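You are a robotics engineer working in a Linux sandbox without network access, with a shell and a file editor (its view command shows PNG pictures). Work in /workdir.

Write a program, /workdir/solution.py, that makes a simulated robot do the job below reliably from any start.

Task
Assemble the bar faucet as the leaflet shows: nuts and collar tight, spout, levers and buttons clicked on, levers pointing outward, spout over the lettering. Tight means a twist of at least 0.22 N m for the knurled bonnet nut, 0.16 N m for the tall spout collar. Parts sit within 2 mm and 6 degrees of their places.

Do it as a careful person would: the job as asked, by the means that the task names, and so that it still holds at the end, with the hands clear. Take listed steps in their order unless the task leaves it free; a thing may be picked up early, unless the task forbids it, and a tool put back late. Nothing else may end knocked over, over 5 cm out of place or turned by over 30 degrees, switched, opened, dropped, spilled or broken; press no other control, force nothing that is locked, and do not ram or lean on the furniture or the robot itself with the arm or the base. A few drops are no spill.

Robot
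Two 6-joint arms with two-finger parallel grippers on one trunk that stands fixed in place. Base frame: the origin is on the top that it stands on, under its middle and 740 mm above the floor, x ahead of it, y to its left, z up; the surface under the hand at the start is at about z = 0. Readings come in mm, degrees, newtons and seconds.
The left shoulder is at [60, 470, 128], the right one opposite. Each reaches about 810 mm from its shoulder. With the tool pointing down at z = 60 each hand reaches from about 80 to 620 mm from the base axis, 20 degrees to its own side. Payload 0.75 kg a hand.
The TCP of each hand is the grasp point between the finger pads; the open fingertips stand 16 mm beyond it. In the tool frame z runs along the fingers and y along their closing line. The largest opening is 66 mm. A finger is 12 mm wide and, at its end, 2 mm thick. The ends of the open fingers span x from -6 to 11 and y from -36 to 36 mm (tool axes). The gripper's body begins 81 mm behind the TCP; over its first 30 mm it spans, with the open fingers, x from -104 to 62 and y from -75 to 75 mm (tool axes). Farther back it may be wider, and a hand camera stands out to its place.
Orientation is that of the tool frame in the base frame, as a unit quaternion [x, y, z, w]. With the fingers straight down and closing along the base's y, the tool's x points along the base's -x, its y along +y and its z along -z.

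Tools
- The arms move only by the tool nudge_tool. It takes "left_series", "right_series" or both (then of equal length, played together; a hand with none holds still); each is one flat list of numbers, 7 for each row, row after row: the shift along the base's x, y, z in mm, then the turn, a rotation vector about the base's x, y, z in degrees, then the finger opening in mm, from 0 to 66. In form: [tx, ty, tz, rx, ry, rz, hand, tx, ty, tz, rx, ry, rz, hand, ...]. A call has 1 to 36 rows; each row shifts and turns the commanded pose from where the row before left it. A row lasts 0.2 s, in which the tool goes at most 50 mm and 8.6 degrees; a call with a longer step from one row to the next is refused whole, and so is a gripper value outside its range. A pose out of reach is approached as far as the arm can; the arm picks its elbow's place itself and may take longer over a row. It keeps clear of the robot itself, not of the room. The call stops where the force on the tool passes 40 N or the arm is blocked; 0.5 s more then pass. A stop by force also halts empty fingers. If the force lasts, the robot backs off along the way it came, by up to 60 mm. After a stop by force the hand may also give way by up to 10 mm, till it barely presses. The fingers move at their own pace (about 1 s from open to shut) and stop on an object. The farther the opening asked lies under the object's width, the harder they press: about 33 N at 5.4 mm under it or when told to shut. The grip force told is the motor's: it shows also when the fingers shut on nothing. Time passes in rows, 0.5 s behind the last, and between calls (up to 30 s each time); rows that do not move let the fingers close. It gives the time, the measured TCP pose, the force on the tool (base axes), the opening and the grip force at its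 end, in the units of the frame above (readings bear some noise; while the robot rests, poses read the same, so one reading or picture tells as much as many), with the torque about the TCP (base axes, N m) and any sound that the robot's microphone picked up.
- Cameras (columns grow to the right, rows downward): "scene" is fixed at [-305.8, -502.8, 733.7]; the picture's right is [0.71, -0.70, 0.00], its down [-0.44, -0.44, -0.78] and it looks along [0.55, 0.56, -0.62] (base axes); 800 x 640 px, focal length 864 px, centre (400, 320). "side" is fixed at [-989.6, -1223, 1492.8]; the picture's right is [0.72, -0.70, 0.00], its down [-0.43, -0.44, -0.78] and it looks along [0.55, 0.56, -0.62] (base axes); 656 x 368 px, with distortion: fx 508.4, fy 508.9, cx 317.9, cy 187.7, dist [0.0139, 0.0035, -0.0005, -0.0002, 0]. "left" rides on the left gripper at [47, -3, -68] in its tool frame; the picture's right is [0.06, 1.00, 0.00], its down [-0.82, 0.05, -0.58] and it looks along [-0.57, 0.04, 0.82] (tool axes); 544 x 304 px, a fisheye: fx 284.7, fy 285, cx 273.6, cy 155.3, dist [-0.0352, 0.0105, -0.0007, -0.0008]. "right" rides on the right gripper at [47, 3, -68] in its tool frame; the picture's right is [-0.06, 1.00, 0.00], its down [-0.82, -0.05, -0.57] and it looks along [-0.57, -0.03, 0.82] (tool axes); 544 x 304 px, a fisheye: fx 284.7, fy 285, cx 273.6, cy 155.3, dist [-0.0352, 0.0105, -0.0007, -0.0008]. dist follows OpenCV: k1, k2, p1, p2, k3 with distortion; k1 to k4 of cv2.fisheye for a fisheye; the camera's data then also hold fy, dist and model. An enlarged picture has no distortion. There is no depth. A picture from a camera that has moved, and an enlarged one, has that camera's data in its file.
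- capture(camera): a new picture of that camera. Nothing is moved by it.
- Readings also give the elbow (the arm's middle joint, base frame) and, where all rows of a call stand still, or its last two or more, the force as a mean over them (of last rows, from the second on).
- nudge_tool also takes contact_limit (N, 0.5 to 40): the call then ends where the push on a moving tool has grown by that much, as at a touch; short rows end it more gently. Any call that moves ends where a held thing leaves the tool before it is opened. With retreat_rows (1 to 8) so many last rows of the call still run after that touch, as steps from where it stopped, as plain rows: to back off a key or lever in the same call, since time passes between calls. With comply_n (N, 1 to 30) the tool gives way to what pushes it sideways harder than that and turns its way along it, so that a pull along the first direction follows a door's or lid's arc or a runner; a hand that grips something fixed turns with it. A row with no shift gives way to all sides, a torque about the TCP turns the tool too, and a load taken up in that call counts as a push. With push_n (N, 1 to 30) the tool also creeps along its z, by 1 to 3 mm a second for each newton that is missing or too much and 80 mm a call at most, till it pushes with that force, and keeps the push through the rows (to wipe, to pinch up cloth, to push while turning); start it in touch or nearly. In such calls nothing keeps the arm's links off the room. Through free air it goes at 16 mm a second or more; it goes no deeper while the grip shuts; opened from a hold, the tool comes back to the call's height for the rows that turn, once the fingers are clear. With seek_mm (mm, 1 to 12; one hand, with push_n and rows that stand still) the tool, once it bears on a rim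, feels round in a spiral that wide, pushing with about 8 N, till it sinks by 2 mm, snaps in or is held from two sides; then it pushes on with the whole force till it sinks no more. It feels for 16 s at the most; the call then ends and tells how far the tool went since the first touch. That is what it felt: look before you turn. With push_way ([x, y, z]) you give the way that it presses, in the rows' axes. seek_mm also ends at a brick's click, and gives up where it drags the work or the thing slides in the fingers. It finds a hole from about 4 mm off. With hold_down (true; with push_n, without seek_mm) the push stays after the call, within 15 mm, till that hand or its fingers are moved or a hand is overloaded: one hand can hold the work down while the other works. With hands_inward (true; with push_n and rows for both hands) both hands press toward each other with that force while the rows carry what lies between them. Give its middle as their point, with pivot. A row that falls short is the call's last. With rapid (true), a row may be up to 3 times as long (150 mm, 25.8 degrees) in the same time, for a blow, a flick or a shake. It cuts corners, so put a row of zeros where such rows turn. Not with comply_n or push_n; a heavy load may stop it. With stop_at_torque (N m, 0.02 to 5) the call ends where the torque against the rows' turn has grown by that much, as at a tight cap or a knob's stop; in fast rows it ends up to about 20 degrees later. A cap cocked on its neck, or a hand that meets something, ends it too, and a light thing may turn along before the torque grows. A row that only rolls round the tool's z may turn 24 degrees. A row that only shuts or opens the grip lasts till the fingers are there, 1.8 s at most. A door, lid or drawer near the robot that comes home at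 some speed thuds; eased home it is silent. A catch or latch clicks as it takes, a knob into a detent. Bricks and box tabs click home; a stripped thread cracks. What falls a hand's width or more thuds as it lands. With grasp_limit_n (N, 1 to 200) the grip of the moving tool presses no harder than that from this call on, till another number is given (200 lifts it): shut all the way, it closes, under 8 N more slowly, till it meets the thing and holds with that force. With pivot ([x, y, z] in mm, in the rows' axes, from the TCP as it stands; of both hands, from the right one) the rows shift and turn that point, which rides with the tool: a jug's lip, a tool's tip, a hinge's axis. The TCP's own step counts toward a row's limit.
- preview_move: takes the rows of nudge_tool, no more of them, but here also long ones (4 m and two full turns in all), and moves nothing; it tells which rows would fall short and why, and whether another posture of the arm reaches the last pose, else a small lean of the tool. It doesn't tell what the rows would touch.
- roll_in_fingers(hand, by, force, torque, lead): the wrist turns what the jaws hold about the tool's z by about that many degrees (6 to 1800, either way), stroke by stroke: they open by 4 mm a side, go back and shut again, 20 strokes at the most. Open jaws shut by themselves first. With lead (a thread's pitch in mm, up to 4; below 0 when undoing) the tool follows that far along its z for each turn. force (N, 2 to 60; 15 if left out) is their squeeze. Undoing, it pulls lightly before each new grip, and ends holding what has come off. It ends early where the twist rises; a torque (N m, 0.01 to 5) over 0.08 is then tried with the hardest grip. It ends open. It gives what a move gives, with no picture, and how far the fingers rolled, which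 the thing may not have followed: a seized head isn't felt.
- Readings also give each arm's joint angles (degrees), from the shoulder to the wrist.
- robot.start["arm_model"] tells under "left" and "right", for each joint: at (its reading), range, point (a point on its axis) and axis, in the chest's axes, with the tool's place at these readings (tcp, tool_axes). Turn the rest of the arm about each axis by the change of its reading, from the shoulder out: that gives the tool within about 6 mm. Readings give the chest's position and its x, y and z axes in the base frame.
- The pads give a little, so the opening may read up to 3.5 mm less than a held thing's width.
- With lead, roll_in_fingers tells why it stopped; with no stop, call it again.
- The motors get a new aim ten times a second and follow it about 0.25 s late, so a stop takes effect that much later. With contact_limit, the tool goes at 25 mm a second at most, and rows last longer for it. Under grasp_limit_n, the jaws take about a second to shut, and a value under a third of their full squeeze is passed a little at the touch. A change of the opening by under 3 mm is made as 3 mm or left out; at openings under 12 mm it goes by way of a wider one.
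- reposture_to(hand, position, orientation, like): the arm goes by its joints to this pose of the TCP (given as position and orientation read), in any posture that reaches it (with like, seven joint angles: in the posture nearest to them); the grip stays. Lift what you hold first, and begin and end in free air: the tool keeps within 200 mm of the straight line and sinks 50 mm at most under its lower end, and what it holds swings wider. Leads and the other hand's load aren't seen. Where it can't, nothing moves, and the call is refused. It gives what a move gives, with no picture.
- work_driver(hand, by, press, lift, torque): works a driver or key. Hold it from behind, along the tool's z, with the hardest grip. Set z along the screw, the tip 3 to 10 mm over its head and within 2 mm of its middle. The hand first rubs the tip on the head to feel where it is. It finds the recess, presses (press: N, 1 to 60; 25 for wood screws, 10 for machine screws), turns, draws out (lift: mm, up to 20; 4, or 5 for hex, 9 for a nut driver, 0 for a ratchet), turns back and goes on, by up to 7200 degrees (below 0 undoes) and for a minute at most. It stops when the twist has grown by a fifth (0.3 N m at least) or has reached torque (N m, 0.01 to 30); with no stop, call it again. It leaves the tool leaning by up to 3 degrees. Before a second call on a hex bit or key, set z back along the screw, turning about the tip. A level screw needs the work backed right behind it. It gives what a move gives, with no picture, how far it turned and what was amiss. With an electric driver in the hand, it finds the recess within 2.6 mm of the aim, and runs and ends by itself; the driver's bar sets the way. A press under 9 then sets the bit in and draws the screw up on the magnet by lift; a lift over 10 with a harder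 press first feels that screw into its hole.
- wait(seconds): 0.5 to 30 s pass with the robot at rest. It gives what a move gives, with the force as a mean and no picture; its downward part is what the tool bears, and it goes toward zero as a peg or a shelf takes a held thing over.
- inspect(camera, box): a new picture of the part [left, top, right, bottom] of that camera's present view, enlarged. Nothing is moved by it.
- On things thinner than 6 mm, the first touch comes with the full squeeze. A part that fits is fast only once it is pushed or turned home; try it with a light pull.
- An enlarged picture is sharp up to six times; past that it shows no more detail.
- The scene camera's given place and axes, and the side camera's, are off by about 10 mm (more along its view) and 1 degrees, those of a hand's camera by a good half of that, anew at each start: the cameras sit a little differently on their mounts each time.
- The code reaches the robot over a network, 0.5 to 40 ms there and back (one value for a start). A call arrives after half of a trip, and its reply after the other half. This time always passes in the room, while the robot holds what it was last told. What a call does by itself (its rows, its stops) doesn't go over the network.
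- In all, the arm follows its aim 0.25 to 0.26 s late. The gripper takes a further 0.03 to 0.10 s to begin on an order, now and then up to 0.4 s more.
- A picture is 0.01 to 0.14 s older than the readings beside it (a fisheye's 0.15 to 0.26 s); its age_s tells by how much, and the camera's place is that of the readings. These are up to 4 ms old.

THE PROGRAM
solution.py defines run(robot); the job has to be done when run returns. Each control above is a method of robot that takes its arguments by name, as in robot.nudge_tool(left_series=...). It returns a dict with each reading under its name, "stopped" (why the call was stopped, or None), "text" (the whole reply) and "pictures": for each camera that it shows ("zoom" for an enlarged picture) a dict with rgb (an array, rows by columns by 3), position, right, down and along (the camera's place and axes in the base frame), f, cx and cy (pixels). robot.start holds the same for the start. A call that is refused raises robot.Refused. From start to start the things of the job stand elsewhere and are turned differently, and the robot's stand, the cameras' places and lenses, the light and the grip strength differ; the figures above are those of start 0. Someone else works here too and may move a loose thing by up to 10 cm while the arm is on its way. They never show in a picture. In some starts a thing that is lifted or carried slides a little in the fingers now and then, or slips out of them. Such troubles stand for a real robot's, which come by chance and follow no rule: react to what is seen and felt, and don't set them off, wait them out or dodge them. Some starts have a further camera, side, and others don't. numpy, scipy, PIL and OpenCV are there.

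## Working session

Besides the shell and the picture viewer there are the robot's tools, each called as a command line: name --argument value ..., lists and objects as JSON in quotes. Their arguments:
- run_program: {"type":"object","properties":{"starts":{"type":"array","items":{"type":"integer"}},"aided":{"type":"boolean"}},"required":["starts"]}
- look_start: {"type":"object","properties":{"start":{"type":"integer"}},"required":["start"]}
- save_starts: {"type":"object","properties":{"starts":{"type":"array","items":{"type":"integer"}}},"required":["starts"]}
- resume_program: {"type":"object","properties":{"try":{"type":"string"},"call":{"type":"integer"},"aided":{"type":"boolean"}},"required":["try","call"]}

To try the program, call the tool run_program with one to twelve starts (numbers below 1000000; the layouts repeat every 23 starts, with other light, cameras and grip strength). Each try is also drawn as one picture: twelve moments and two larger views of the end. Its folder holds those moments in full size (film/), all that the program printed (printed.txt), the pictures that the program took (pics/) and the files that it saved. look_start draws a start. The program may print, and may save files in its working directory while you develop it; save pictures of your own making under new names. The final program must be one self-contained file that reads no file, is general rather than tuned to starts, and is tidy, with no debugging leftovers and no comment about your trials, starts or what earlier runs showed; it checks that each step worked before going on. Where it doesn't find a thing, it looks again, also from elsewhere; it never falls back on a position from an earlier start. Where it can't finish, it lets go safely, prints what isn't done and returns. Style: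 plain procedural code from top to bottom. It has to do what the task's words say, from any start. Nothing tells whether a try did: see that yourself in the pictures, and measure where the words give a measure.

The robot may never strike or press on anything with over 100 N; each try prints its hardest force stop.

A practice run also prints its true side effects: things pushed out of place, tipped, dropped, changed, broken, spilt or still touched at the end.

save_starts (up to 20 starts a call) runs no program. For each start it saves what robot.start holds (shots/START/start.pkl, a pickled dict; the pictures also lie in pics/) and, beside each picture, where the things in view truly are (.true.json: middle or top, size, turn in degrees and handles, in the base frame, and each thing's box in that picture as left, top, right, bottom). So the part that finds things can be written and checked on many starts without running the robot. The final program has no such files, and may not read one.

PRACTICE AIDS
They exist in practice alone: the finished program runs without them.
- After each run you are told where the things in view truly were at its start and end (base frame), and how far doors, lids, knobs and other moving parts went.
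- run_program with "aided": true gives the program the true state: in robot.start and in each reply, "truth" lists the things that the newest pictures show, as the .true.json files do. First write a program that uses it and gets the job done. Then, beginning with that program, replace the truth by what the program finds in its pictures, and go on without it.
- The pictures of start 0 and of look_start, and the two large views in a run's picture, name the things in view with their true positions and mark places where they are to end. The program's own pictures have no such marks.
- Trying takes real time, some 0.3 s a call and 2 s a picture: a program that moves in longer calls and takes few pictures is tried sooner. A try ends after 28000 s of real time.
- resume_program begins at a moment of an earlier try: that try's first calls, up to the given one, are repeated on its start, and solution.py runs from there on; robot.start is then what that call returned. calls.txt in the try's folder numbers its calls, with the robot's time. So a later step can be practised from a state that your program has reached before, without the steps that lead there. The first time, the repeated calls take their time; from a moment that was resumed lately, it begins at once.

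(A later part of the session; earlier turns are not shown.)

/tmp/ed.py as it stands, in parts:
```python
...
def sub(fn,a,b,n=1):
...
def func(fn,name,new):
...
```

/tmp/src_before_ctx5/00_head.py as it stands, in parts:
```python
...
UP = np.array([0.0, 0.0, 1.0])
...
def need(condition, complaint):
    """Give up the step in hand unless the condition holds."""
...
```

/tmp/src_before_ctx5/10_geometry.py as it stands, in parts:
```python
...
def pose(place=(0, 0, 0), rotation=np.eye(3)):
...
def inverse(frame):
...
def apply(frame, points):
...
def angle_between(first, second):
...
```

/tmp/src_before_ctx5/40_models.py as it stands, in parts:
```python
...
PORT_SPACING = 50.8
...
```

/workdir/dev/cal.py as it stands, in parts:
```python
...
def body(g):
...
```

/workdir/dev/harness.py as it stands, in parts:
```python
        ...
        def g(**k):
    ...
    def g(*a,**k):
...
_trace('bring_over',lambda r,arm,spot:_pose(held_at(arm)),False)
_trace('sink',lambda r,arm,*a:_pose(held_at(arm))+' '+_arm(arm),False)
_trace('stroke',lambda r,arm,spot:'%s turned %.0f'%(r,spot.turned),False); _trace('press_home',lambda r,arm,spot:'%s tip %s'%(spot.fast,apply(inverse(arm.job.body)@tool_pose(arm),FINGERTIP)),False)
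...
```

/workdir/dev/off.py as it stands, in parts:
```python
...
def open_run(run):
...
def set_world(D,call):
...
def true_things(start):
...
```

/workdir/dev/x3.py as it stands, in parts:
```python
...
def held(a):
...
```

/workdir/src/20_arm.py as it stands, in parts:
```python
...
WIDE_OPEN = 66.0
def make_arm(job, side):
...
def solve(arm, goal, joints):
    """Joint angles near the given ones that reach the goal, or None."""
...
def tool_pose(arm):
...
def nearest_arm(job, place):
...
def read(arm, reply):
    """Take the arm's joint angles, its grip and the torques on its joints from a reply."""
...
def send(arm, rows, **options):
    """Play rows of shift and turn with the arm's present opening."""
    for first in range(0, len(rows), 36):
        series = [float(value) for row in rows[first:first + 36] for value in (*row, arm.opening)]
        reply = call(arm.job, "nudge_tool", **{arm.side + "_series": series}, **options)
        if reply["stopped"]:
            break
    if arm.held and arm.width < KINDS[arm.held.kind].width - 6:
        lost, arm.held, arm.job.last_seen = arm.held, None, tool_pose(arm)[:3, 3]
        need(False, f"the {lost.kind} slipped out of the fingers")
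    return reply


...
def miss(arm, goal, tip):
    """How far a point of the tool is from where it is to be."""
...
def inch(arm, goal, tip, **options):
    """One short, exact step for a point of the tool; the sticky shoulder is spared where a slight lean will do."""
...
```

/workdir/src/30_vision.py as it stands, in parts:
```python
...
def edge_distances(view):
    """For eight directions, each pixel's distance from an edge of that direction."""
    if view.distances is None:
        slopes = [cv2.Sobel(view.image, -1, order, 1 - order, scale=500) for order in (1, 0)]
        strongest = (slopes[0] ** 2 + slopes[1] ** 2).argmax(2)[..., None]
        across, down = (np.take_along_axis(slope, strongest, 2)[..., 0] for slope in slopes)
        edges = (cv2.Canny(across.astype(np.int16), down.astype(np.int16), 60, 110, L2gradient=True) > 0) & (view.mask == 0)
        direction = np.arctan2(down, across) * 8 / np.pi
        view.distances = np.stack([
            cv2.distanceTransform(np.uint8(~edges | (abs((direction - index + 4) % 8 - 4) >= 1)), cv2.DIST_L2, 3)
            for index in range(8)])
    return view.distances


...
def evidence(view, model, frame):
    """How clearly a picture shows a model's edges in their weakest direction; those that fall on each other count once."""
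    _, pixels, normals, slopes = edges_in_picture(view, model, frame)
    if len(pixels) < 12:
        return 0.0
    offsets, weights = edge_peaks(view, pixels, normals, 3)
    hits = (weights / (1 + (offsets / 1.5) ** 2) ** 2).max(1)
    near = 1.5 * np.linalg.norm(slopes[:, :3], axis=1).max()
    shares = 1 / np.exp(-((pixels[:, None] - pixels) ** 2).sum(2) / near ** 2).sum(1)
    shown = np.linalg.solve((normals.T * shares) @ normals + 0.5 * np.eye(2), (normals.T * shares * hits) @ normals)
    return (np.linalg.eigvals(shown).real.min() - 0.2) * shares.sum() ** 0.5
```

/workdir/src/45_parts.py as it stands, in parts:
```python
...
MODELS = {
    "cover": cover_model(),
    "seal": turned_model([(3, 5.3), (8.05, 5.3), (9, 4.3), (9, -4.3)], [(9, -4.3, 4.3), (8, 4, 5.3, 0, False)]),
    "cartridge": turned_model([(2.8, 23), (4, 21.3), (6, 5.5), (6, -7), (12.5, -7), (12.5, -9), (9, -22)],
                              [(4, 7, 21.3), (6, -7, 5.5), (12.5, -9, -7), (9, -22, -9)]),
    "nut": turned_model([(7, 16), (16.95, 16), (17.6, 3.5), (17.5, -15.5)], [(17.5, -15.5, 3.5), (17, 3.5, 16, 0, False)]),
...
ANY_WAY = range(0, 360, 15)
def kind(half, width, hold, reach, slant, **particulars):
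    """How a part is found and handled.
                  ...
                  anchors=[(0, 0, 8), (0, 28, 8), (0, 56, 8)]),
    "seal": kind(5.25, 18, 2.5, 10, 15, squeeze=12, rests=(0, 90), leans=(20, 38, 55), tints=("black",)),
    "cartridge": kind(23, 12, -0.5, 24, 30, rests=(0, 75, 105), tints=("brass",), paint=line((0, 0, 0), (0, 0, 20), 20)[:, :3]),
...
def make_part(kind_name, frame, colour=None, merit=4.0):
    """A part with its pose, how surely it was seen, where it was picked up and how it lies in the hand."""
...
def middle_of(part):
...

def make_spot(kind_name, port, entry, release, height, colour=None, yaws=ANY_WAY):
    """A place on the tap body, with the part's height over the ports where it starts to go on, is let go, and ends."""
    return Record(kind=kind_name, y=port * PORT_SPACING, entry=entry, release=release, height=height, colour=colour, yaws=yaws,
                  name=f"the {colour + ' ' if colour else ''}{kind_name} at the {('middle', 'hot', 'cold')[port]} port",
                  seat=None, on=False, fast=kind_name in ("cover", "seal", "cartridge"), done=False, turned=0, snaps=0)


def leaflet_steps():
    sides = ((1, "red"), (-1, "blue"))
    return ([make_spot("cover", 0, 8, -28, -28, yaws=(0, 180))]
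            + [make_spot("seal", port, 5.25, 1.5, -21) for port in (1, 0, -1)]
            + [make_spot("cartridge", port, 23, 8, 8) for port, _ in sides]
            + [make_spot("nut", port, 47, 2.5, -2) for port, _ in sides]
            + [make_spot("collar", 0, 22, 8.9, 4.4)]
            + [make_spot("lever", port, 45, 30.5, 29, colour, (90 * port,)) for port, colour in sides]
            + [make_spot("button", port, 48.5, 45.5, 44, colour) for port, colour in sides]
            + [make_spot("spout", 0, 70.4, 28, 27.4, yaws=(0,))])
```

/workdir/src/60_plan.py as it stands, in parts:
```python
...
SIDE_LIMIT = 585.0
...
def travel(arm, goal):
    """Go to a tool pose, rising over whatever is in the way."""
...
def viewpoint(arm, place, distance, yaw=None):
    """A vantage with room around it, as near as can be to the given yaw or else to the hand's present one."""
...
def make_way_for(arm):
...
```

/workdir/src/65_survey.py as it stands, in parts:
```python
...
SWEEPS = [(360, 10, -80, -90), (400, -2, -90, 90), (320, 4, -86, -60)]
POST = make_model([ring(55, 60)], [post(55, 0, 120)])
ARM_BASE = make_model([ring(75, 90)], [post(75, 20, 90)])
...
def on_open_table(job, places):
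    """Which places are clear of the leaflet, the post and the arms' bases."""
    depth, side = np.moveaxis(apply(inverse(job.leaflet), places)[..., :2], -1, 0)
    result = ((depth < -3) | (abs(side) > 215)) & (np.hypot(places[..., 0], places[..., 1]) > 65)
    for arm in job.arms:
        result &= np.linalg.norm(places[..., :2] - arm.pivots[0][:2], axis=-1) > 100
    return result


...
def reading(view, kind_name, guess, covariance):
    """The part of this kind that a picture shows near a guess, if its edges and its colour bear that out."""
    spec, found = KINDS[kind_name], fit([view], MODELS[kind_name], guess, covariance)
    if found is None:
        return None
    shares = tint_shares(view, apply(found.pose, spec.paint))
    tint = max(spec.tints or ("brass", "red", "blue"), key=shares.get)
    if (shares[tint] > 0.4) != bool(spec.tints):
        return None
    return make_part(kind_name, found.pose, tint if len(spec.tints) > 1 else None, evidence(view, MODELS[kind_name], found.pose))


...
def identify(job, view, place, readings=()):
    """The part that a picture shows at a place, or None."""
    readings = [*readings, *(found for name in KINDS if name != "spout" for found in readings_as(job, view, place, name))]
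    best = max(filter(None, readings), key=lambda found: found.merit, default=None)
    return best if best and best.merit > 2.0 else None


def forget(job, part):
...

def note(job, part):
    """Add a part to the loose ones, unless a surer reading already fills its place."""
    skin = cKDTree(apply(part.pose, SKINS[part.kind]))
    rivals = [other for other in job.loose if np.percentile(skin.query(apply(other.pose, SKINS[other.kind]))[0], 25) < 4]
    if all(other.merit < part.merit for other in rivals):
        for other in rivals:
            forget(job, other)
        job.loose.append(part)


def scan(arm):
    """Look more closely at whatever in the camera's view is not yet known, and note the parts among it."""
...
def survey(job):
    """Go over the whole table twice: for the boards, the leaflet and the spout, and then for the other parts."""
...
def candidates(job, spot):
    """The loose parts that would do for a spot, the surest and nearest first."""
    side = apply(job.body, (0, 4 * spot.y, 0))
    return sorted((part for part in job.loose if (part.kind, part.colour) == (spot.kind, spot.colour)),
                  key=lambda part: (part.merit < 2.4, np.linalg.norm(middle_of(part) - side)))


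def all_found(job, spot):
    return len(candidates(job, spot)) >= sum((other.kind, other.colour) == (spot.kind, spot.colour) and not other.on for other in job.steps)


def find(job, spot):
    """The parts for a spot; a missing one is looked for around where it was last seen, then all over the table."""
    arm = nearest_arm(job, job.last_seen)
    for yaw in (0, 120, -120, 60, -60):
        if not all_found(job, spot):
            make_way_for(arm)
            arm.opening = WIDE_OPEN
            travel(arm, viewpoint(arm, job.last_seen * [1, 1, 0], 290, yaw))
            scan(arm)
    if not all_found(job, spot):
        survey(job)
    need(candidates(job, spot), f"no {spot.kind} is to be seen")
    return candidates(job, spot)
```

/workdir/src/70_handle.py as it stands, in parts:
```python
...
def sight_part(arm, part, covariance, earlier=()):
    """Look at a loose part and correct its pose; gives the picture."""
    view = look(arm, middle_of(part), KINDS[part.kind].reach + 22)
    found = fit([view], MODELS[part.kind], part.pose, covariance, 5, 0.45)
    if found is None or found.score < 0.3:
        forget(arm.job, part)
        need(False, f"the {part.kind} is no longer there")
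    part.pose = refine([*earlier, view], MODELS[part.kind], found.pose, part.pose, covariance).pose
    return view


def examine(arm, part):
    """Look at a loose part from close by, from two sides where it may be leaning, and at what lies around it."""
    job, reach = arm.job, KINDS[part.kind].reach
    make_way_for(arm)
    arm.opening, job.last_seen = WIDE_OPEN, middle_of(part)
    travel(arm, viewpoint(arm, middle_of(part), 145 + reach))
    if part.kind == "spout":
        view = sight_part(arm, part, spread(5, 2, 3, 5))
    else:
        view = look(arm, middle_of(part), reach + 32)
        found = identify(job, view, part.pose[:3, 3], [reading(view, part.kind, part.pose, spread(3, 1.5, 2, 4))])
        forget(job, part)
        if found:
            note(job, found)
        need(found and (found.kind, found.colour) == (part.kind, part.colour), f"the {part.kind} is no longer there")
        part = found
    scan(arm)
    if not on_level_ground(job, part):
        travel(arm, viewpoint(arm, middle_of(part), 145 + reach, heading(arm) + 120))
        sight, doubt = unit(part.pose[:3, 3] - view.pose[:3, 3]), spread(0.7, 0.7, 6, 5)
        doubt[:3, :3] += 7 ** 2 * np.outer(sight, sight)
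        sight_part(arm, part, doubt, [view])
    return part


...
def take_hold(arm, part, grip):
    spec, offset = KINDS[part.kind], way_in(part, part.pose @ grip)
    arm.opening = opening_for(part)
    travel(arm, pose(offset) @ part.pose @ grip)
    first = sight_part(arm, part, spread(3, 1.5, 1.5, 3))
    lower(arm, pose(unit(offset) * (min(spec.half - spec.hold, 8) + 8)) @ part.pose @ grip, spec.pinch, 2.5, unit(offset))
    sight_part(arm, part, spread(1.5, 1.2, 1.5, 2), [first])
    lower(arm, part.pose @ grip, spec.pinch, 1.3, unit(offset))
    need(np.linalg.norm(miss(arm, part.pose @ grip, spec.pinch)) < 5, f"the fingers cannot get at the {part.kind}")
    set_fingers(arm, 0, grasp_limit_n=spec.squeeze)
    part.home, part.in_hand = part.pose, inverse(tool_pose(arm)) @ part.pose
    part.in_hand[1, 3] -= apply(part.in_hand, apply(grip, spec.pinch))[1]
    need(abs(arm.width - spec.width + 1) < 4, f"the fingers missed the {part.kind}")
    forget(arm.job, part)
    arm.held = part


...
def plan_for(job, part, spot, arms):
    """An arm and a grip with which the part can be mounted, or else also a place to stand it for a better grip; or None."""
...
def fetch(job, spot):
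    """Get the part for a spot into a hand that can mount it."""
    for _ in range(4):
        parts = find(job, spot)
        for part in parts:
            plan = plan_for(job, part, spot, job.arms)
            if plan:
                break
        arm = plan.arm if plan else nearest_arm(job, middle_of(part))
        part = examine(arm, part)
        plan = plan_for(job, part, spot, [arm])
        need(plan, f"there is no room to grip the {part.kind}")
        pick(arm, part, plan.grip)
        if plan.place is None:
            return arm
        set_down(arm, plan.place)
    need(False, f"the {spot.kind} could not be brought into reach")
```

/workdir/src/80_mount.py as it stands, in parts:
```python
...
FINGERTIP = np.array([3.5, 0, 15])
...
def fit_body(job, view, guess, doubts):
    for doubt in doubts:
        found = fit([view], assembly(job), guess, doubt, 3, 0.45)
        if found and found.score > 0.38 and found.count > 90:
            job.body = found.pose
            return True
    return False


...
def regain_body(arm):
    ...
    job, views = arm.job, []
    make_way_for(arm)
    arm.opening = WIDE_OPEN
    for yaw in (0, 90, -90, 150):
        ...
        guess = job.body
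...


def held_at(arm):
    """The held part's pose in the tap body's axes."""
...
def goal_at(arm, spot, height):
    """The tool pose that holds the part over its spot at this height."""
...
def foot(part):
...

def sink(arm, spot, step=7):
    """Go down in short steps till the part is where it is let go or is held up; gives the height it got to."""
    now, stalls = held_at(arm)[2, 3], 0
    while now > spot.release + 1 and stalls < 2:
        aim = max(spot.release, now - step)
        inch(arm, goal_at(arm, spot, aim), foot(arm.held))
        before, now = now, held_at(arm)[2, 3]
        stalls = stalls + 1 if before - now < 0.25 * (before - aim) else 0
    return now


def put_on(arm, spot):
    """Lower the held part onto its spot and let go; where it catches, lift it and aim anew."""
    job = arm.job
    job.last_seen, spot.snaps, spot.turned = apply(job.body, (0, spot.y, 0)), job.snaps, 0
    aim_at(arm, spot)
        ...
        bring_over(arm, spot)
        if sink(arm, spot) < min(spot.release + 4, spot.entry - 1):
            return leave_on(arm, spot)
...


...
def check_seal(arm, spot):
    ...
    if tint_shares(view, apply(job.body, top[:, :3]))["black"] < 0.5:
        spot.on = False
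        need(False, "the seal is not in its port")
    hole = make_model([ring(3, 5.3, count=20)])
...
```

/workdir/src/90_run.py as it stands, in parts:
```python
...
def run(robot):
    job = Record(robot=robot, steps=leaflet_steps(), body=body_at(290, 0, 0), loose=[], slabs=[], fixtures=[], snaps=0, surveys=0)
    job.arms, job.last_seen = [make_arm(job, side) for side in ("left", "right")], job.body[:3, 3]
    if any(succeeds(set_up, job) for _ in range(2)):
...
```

View /workdir/m0.png

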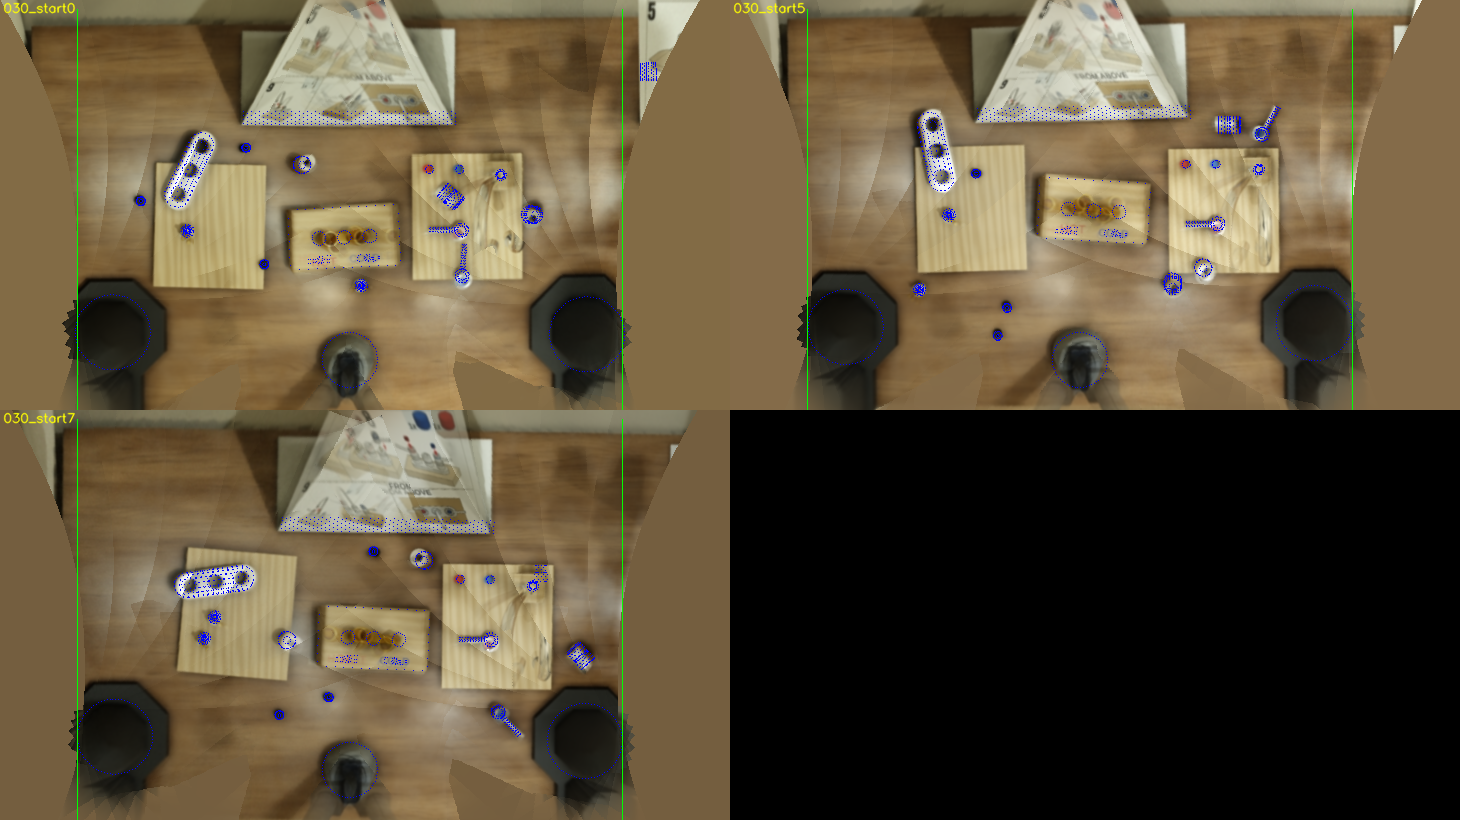

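```bash
cd /workdir; cat > /tmp/e3.py <<'EOF'
exec(open('/workdir/dev/ed.py').read())
sub('30_vision.py','''    """How clearly a picture shows a model's edges in their weakest direction; those that fall on each other count once."""''',
'''    """How clearly a picture shows a model's edges, their weakest direction most; those that fall on each other count once."""''')
sub('30_vision.py','''    shown = np.linalg.solve((normals.T * shares) @ normals + 0.5 * np.eye(2), (normals.T * shares * hits) @ normals)
    return (np.linalg.eigvals(shown).real.min() - 0.2) * shares.sum() ** 0.5''','''    shown = np.linalg.solve((normals.T * shares) @ normals + 0.1 * np.eye(2), (normals.T * shares * hits) @ normals)
    return (np.sort(np.linalg.eigvals(shown).real) @ [0.7, 0.3] - 0.2) * shares.sum() ** 0.5''')
sub('30_vision.py','''            for index in range(8)])
''','''            for index in range(8)]).clip(0, 500)
''')
sub('65_survey.py','''    return make_part(kind_name, found.pose, tint if len(spec.tints) > 1 else None, evidence(view, MODELS[kind_name], found.pose))''',
'''    toppled = abs(angle_between(found.pose[:3, 2], UP) - spec.rests[0]) > 60 and 180 in spec.rests
    merit = evidence(view, MODELS[kind_name], found.pose) - 0.5 * toppled
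    return make_part(kind_name, found.pose, tint if len(spec.tints) > 1 else None, merit)''')
sub('65_survey.py','best.merit > 2.0','best.merit > 1.7')
sub('65_survey.py','part.merit < 2.4,','part.merit < SURE,')
sub('65_survey.py','POST = make_model','''# The merit above which a reading of a part is not doubted.
SURE = 2.2
POST = make_model''')
sub('65_survey.py','''    """Which places are clear of the leaflet, the post and the arms' bases."""''','''    """Which places are clear of the leaflet, the post, the arms' bases and the table's ends."""''')
sub('65_survey.py','''(np.hypot(places[..., 0], places[..., 1]) > 65)
''','''(np.hypot(places[..., 0], places[..., 1]) > 65)
    result &= abs(places[..., 1]) < SIDE_LIMIT - 35
''')
sub('65_survey.py','def note(job, part):','''def lose(job, part, complaint):
    """Strike off a part that is not where it was thought to be, so that it is looked for around there."""
    forget(job, part)
    job.lost_at = middle_of(part)
    need(False, complaint)


def note(job, part):''')
func('65_survey.py','all_found','''
def wanted(job, like):
    """How many parts of this kind and colour are still to be mounted."""
    return sum((spot.kind, spot.colour) == (like.kind, like.colour) and not spot.on for spot in job.steps)


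def weed(job):
    """Drop the doubtful readings of parts that the kit does not hold that many of."""
    for part in sorted(job.loose, key=lambda part: part.merit):
        if part.merit < SURE + 0.3 and len(candidates(job, part)) > wanted(job, part):
            forget(job, part)
''')
func('65_survey.py','find','''
def find(job, spot):
    """The parts for a spot; a missing one is looked for around where it was lost, then all over the table."""
    for yaw in (0, 120, -120, 60, -60):
        if job.lost_at is not None and sum(part.merit > SURE for part in candidates(job, spot)) < wanted(job, spot):
            arm = nearest_arm(job, job.lost_at)
            make_way_for(arm)
            arm.opening = WIDE_OPEN
            travel(arm, viewpoint(arm, job.lost_at * [1, 1, 0], 290, yaw))
            scan(arm)
    job.lost_at = None
    if not candidates(job, spot):
        survey(job)
    weed(job)
    need(candidates(job, spot), f"no {spot.kind} is to be seen")
    return candidates(job, spot)
''')
sub('20_arm.py','lost, arm.held, arm.job.last_seen = arm.held, None, tool_pose(arm)[:3, 3]','lost, arm.held, arm.job.lost_at = arm.held, None, tool_pose(arm)[:3, 3]')
sub('70_handle.py','''        forget(arm.job, part)
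        need(False, f"the {part.kind} is no longer there")
    part.pose = refine''','''        lose(arm.job, part, f"the {part.kind} is no longer there")
    part.pose = refine''')
sub('70_handle.py','arm.opening, job.last_seen = WIDE_OPEN, middle_of(part)','arm.opening = WIDE_OPEN')
sub('70_handle.py','''        need(found and (found.kind, found.colour) == (part.kind, part.colour), f"the {part.kind} is no longer there")
        part = found
    scan(arm)
''','''        if not found or (found.kind, found.colour) != (part.kind, part.colour):
            lose(job, part, f"the {part.kind} is no longer there")
        part = found
    scan(arm)
    weed(job)
''')
sub('70_handle.py','''    need(abs(arm.width - spec.width + 1) < 4, f"the fingers missed the {part.kind}")
''','''    if abs(arm.width - spec.width + 1) > 4:
        lose(arm.job, part, f"the fingers missed the {part.kind}")
''')
sub('80_mount.py','job.last_seen, spot.snaps, spot.turned = apply(job.body, (0, spot.y, 0)), job.snaps, 0','spot.snaps, spot.turned = job.snaps, 0')
sub('80_mount.py','''        spot.on = False
        need(False, "the seal is not in its port")''','''        spot.on, job.lost_at = False, apply(job.body, (0, spot.y, 0))
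        need(False, "the seal is not in its port")''')
sub('80_mount.py','''    spot.on = False
    if found and found.score > 0.35:''','''    spot.on, job.lost_at = False, seat[:3, 3]
    if found and found.score > 0.35:''')
sub('90_run.py','''    job.arms, job.last_seen = [make_arm(job, side) for side in ("left", "right")], job.body[:3, 3]''','''    job.arms, job.lost_at = [make_arm(job, side) for side in ("left", "right")], None''')
sub('80_mount.py','found.score > 0.38 and found.count > 90','found.score > 0.38 and (found.score - 0.2) * found.count ** 0.5 > 2.4')
sub('45_parts.py','"seal": kind(5.25, 18, 2.5,','"seal": kind(5.25, 18, 3.3,')
sub('45_parts.py','''def make_spot(kind_name, port, entry, release, height, colour=None, yaws=ANY_WAY):
    """A place on the tap body, with the part's height over the ports where it starts to go on, is let go, and ends."""
    return Record(kind=kind_name, y=port * PORT_SPACING, entry=entry, release=release, height=height, colour=colour, yaws=yaws,''','''def make_spot(kind_name, port, entry, release, height, colour=None, yaws=ANY_WAY, rim=-np.inf):
    """A place on the tap body, with the part's height over the ports where it starts to go on, is let go, and ends,
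    and the height of a rim that stops the fingertips."""
    return Record(kind=kind_name, y=port * PORT_SPACING, entry=entry, release=release, height=height, colour=colour, yaws=yaws, rim=rim,''')
sub('45_parts.py','5.25, 1.5, -21)','5.25, 1.5, -21, rim=0)')
sub('45_parts.py','48.5, 45.5, 44, colour)','48.5, 45.5, 44, colour, rim=43)')
func('80_mount.py','sink','''
def sink(arm, spot, step=7):
    """Go down in short steps till the part is where it is let go or is held up; tells whether it has gone on."""
    tips = apply(inverse(arm.held.in_hand), FINGERTIP + [[-5, 0, 0], [5, 0, 0]])[:, 2].min()
    release, now, stalls = max(spot.release, spot.rim - tips), held_at(arm)[2, 3], 0
    while now > release + 1 and stalls < 2:
        aim = max(release, now - step)
        inch(arm, goal_at(arm, spot, aim), foot(arm.held))
        before, now = now, held_at(arm)[2, 3]
        stalls = stalls + 1 if before - now < 0.25 * (before - aim) else 0
    centred = np.hypot(*miss(arm, goal_at(arm, spot, now), foot(arm.held))[:2]) < 1
    return now < min(spot.release + 4, spot.entry - 1) or now < release + 1 and centred
''')
sub('80_mount.py','if sink(arm, spot) < min(spot.release + 4, spot.entry - 1):','if sink(arm, spot):')
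sub('70_handle.py','''        arm = plan.arm if plan else nearest_arm(job, middle_of(part))
        part = examine(arm, part)
        plan = plan_for(job, part, spot, [arm])
        need(plan, f"there is no room to grip the {part.kind}")
''','''        arm = plan.arm if plan else nearest_arm(job, middle_of(part))
        part = examine(arm, part)
        plan = plan_for(job, part, spot, [arm]) or plan_for(job, part, spot, job.arms)
        if not plan:
            lose(job, part, f"there is no room to grip the {part.kind}")
        if plan.arm is not arm:
            continue
''')
EOF
python /tmp/e3.py; grep -n last_seen src/*.py; sed -i "s/_trace('sink',lambda r,arm,\*a:/_trace('sink',lambda r,arm,*a:str(r)+' '+/" dev/harness.py
cat > dev/g5.py <<'EOF'
exec(open('dev/off.py').read())
D=open_run('030_start7'); w=[w for w in D['world'] if 'spou' in w['tag'] and 'plan_for' in w['tag']][1]; job=set_world(D,w['call']); spot=job.steps[-1]
import json
for s in range(12):
    T=true_things(s); b=[t for t in T if 'tap body' in t['name']][0]; g=[t for t in T if 'goose' in t['name']][0]; l=[t for t in T if 'leaflet' in t['name']]
    print(s,b['centre'],b['yaw'],g['centre'],g['yaw'],l and (l[0]['centre'],l[0]['yaw']))
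EOF
python dev/g5.py
```

```text
0 [248.0, 7.0, 36.0] -88.0 [325.0, -310.0, 100.0] -90.0 []
1 [330.0, -1.0, 36.0] -88.0 [375.0, -310.0, 100.0] -90.0 []
2 [275.0, -40.0, 36.0] -90.0 [325.0, -360.0, 100.0] -90.0 []
3 [307.0, 2.0, 36.0] -90.0 [375.0, -310.0, 100.0] -90.0 []
4 [321.0, 10.0, 36.0] -92.0 [375.0, -310.0, 100.0] -90.0 []
5 [289.0, -30.0, 36.0] -94.0 [325.0, -360.0, 100.0] -90.0 []
6 [303.0, -44.0, 36.0] -88.0 [325.0, -360.0, 100.0] -90.0 []
7 [261.0, -42.0, 36.0] -92.0 [325.0, -360.0, 100.0] -90.0 []
8 [274.0, -36.0, 36.0] -86.0 [330.0, -350.0, 100.0] -90.0 []
9 [325.0, 10.0, 36.0] -90.0 [375.0, -310.0, 100.0] -90.0 []
10 [301.0, 6.0, 36.0] -83.0 [375.0, -310.0, 100.0] -90.0 []
11 [325.0, 10.0, 36.0] -90.0 [375.0, -310.0, 100.0] -90.0 []
```

```bash
cd /workdir && ls && wc -l src/*.py && cat mk && ls runs | tail -8 && df -h . | tail -1
```

```text
dev
lg
m0.png
m1.png
m2.png
mk
pics
runs
shots
solution.py
src
start0
tr
   24 src/00_head.py
   59 src/10_geometry.py
  220 src/20_arm.py
  305 src/30_vision.py
   35 src/40_models.py
   96 src/45_parts.py
  134 src/50_calibrate.py
  127 src/60_plan.py
  295 src/65_survey.py
  231 src/70_handle.py
  317 src/80_mount.py
  107 src/90_run.py
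 1950 total
#!/bin/bash
# ./mk [experiment file]: build solution.py with the dev harness
cd /workdir; cat src/*.py dev/harness.py $1 > solution.py; python -c "import ast;ast.parse(open('solution.py').read())"
028_start3
028_start4
028_start5
029_start0
029_start5
030_start0
030_start5
030_start7
/dev/vda        252G  4.2G   78G   6% /
```

```bash
cd /workdir && cat src/00_head.py src/10_geometry.py src/20_arm.py
```

```text
"""Assemble the bar faucet with two arms and their hand cameras.

Lengths are in millimetres. A pose is a 4 x 4 matrix in the base frame unless its name says otherwise.
"""
from itertools import product
from types import SimpleNamespace as Record

import cv2
import numpy as np
from scipy.spatial import cKDTree
from scipy.spatial.transform import Rotation

cv2.setNumThreads(1)
RANDOM = np.random.default_rng(0)
DEGREE = np.pi / 180
UP = np.array([0.0, 0.0, 1.0])
DOWN = np.diag([-1.0, 1.0, -1.0])


def need(condition, complaint):
    """Give up the step in hand unless the condition holds."""
    if not condition:
        raise RuntimeError(complaint)


# ---------------------------------------------------------------- geometry

def turn(vector):
    return cv2.Rodrigues(np.asarray(vector, float))[0]


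def turn_vector(rotation):
    return Rotation.from_matrix(rotation).as_rotvec()


def about(axis, degrees):
    return turn(np.eye(3)["xyz".index(axis)] * degrees * DEGREE)


def nearest_rotation(matrix):
    left, _, right = np.linalg.svd(matrix)
    return left @ right


def unit(vector):
    return vector / np.maximum(np.linalg.norm(vector, axis=-1, keepdims=True), 1e-9)


def pose(place=(0, 0, 0), rotation=np.eye(3)):
    result = np.eye(4)
    result[:3, :3], result[:3, 3] = rotation, place
    return result


def inverse(frame):
    return pose(-frame[:3, :3].T @ frame[:3, 3], frame[:3, :3].T)


def apply(frame, points):
    return np.asarray(points, float) @ frame[:3, :3].T + frame[:3, 3]


def raised(frame, height):
    return pose(UP * height) @ frame


def twisted(frame, twist):
    """The frame after a shift and a turn about its origin (six numbers, base axes)."""
    return pose(frame[:3, 3] + twist[:3], turn(twist[3:]) @ frame[:3, :3])


def twist_between(first, second):
    return np.r_[second[:3, 3] - first[:3, 3], turn_vector(second[:3, :3] @ first[:3, :3].T)]


def angle_between(first, second):
    return np.arccos(np.clip(unit(first) @ unit(second), -1, 1)) / DEGREE


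def spread(across, height, tilt, yaw):
    """Covariance of a twist, from its deviations in millimetres and degrees."""
    return np.diag(np.r_[across, across, height, np.array([tilt, tilt, yaw]) * DEGREE] ** 2)


# ---------------------------------------------------------------- arms

JOINTS = [0, 1, 3, 4, 5, 6]
SHOULDER, ELBOW = 1, 2
LEAST_BEND = 26 * DEGREE
FRICTION = np.radians([0.14, 1.1, 0.33, 0.0, 0.17, 0.15])
STIFFNESS = np.array([0.8, 4.3, 4.0, 0.2, 0.63, 0.2]) / DEGREE
SAG = np.radians([0, 1.15, 0.65, 0, 0, 0])
WIDE_OPEN = 66.0


def make_arm(job, side):
    start = job.robot.start
    model = start["arm_model"][side]
    chest = np.round(start["chest position"])
    arm = Record(job=job, side=side, outward=1 if side == "left" else -1, opening=WIDE_OPEN, held=None, offsets=np.zeros(6), shift=np.zeros(3),
                 lag=np.zeros(6), table=np.zeros(3),
                 zero=np.radians(model["at"])[JOINTS],
                 limits=np.radians(np.array(model["range"])[JOINTS] + [4, -4]),
                 pivots=np.array(model["point"])[JOINTS] + chest,
                 axes=unit(np.array(model["axis"])[JOINTS]),
                 home=pose(model["tcp"] + chest, nearest_rotation(np.transpose(model["tool_axes"]))))
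    arm.limits[ELBOW, 0] = LEAST_BEND
    read(arm, start)
    arm.given_mount = arm.mount = inverse(tool_pose(arm)) @ camera_pose(start["pictures"][side])
    arm.lens = make_view(arm, start["pictures"][side])
    return arm


def forward(arm, joints):
    """Tool pose, its Jacobian and the joints' pivots."""
    frame, axes, pivots = np.eye(4), [], []
    for axis, pivot, angle in zip(arm.axes, arm.pivots, joints - arm.zero):
        axes.append(frame[:3, :3] @ axis)
        pivots.append(apply(frame, pivot))
        rotation = turn(axis * angle)
        frame = frame @ pose(pivot - rotation @ pivot, rotation)
    tool, axes, pivots = frame @ arm.home, np.array(axes), np.array(pivots)
    return tool, np.hstack([np.cross(axes, tool[:3, 3] - pivots), axes]).T, pivots


def solve(arm, goal, joints):
    """Joint angles near the given ones that reach the goal, or None."""
    for _ in range(25):
        tool, jacobian, _ = forward(arm, joints)
        step = np.linalg.lstsq(jacobian, twist_between(tool, goal), rcond=None)[0]
        size = abs(step).max()
        joints = joints + step * min(1, 0.4 / (size + 1e-9))
        if size < 1e-3:
            return joints
    return None


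def joints_for(arm, goal):
    """True joint angles, elbow up and within their limits, that reach the goal, or None."""
    outward = goal[:3, 3] - arm.pivots[0]
    joints = np.radians([0, 10, 90, 0, 80, 0.0])
    joints[0] = np.arctan2(outward[1], outward[0]) * arm.axes[0, 2]
    tool, jacobian, _ = forward(arm, joints)
    joints[5] = twist_between(tool, goal)[3:] @ jacobian[3:, 5]
    joints = solve(arm, goal, joints)
    if joints is None:
        return None
    joints = (joints + np.pi) % (2 * np.pi) - np.pi
    low, high = arm.limits.T + arm.offsets
    return joints if (joints > low).all() and (joints < high).all() else None


def tool_pose(arm):
    return forward(arm, arm.joints + arm.offsets)[0]


def heading(arm):
    """The tool's yaw in degrees, as tool_rotation takes it."""
    return np.degrees(np.arctan2(*-tool_pose(arm)[1::-1, 0]))


def nearest_arm(job, place):
    return min(job.arms, key=lambda arm: np.linalg.norm((place - arm.pivots[0])[:2]))


def read(arm, reply):
    """Take the arm's joint angles, its grip and the torques on its joints from a reply."""
    joints = np.radians(reply[arm.side + "_joint angles"])[JOINTS]
    tool, jacobian, pivots = forward(arm, joints)
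    rows = np.vstack([np.eye(6) / DEGREE, jacobian[:3]])
    miss = np.r_[np.zeros(6), reply[arm.side + "_position"] + arm.shift - tool[:3, 3]]
    arm.joints = joints + np.linalg.lstsq(rows, miss, rcond=None)[0]
    arm.width = reply[arm.side + "_width"]
    arm.squeeze = reply[arm.side + "_grasp_force"]
    moments = np.cross(pivots[4] - pivots, reply[arm.side + "_ft_force"]) / 1000 + reply[arm.side + "_wrist_torque"]
    arm.torques = (jacobian[3:].T * moments).sum(1)


def call(job, control, **arguments):
    reply = getattr(job.robot, control)(**arguments)
    for arm in job.arms:
        read(arm, reply)
    job.snaps += "snap" in reply["text"] or "click" in reply["text"]
    return reply


def send(arm, rows, **options):
    """Play rows of shift and turn with the arm's present opening."""
    for first in range(0, len(rows), 36):
        series = [float(value) for row in rows[first:first + 36] for value in (*row, arm.opening)]
        reply = call(arm.job, "nudge_tool", **{arm.side + "_series": series}, **options)
        if reply["stopped"]:
            break
    if arm.held and arm.width < KINDS[arm.held.kind].width - 6:
        lost, arm.held, arm.job.lost_at = arm.held, None, tool_pose(arm)[:3, 3]
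        need(False, f"the {lost.kind} slipped out of the fingers")
    return reply


def rows_between(arm, commands):
    """Rows that take the arm's command through a series of joint angles."""
    tools, rows = [forward(arm, joints)[0] for joints in commands], []
    for first, second in zip(tools, tools[1:]):
        step = twist_between(first, second) / np.repeat([1, DEGREE], 3)
        count = int(max(np.linalg.norm(step[:3]) / 48, np.linalg.norm(step[3:]) / 8.4)) + 1
        rows += [step / count] * count
    return rows


def command(arm):
    """The joint angles that the motors aim at, reckoned from how the joints last moved and what they bear."""
    for joint, torques, slack in ((SHOULDER, (-23.5, -2, 3.8, 25), 0.6), (ELBOW, (-22, -1.8, 1.8, 22), 0.45)):
        felt = np.interp(arm.torques[joint], torques, FRICTION[joint] * np.array([1, 1, -1, -1]) + np.radians([5, 0, 0, -5]))
        if abs(felt - arm.lag[joint]) > slack * DEGREE:
            arm.lag[joint] = felt
    return arm.joints + arm.lag - SAG


def follow(arm, path, rest=1, **options):
    """Run through a path of true joint angles, adding what each joint's friction swallows where it turns back."""
    last, commands = arm.joints + arm.offsets, [command(arm)]
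    for joints in path:
        arm.lag = np.where(abs(joints - last) > 0.02 * DEGREE, np.sign(joints - last) * FRICTION, arm.lag)
        last = joints
        commands.append(joints - arm.offsets + arm.lag - SAG)
    return send(arm, rows_between(arm, commands) + [np.zeros(6)] * rest, **options)


def bear_down(arm, force):
    """Set the motors' aims so that the fingertips press straight down with this force; none takes the load off."""
    tool, jacobian, _ = forward(arm, arm.joints + arm.offsets)
    torques = -force / 1000 * (jacobian[2] + np.cross(jacobian[3:].T, 12 * tool[:3, 2])[:, 2])
    start, arm.lag = command(arm), torques / STIFFNESS + np.clip(torques / 0.5, -1, 1) * FRICTION
    return send(arm, rows_between(arm, np.linspace(start, arm.joints + arm.lag - SAG, 5)) + [np.zeros(6)] * 2)


def roll(arm, degrees, step, **options):
    """Turn the tool about its own z, clockwise as seen from behind it."""
    count = int(abs(degrees) / step) + 1
    row = np.r_[0, 0, 0, forward(arm, command(arm))[0][:3, 2] * degrees / count]
    return send(arm, [row] * count + [np.zeros(6)] * 2, **options)


def straight_path(arm, start, end, speed=36.0):
    """Joint angles that take the tool along a straight line, at up to so many millimetres a row."""
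    here, there = (forward(arm, joints)[0][:3, 3] for joints in (start, end))
    count = int(1.4 * max(np.linalg.norm(there - here) / speed, abs(end - start).max() / (8 * DEGREE))) + 1
    path = []
    for share in (1 - np.cos(np.arange(1, count + 1) * np.pi / count)) / 2:
        blend = start + share * (end - start)
        joints = solve(arm, pose(here + share * (there - here), forward(arm, blend)[0][:3, :3]), blend)
        path.append(np.clip(blend if joints is None else joints, *(arm.limits.T + arm.offsets)))
    return path


def move(arm, goal, speed=36.0, **options):
    end = joints_for(arm, goal)
    need(end is not None, f"the {arm.side} arm cannot reach there")
    return follow(arm, straight_path(arm, arm.joints + arm.offsets, end, speed), **options)


def miss(arm, goal, tip):
    """How far a point of the tool is from where it is to be."""
    return apply(goal, tip) - apply(tool_pose(arm), tip)


def inch(arm, goal, tip, **options):
    """One short, exact step for a point of the tool; the sticky shoulder is spared where a slight lean will do."""
    joints = arm.joints + arm.offsets
    tool, jacobian, _ = forward(arm, joints)
    jacobian[:3] += np.cross(jacobian[3:].T, tool[:3, :3] @ tip).T
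    error = twist_between(tool @ pose(tip), goal @ pose(tip))
    step = np.linalg.solve(jacobian, error)
    sliding = step[SHOULDER] > 0 and arm.lag[SHOULDER] > 0.7 * DEGREE
    if not sliding and abs(step[SHOULDER]) < 1.2 * DEGREE:
        jacobian[:, SHOULDER] = 0
        weights = np.diag([1, 1, 1, 10, 10, 10.0])
        step = np.linalg.lstsq(weights @ jacobian, weights @ error, rcond=None)[0]
    count = int(np.linalg.norm(error[:3]) / 5) + 1
    return follow(arm, [joints + step * (row + 1) / count for row in range(count)], **options)


def lower(arm, goal, tip, tolerance=1.0, back=UP):
    """Come down to the goal from the given side in ever shorter steps, correcting sideways at each."""
    for _ in range(10):
        error = miss(arm, goal, tip)
        gap = -error @ back
        if gap < 1.2 and np.linalg.norm(error + gap * back) < tolerance:
            return True
        left = 0.4 * gap - 1 if gap > 5 else min(gap, 0)
        if inch(arm, pose(back * left) @ goal, tip)["stopped"]:
            break
    return False


def set_fingers(arm, opening, **options):
    arm.opening = min(opening, WIDE_OPEN)
    return send(arm, [np.zeros(6)] * 2, **options)


def camera_pose(picture):
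    return pose(picture["position"], nearest_rotation(np.transpose([picture[key] for key in ("right", "down", "along")])))
```

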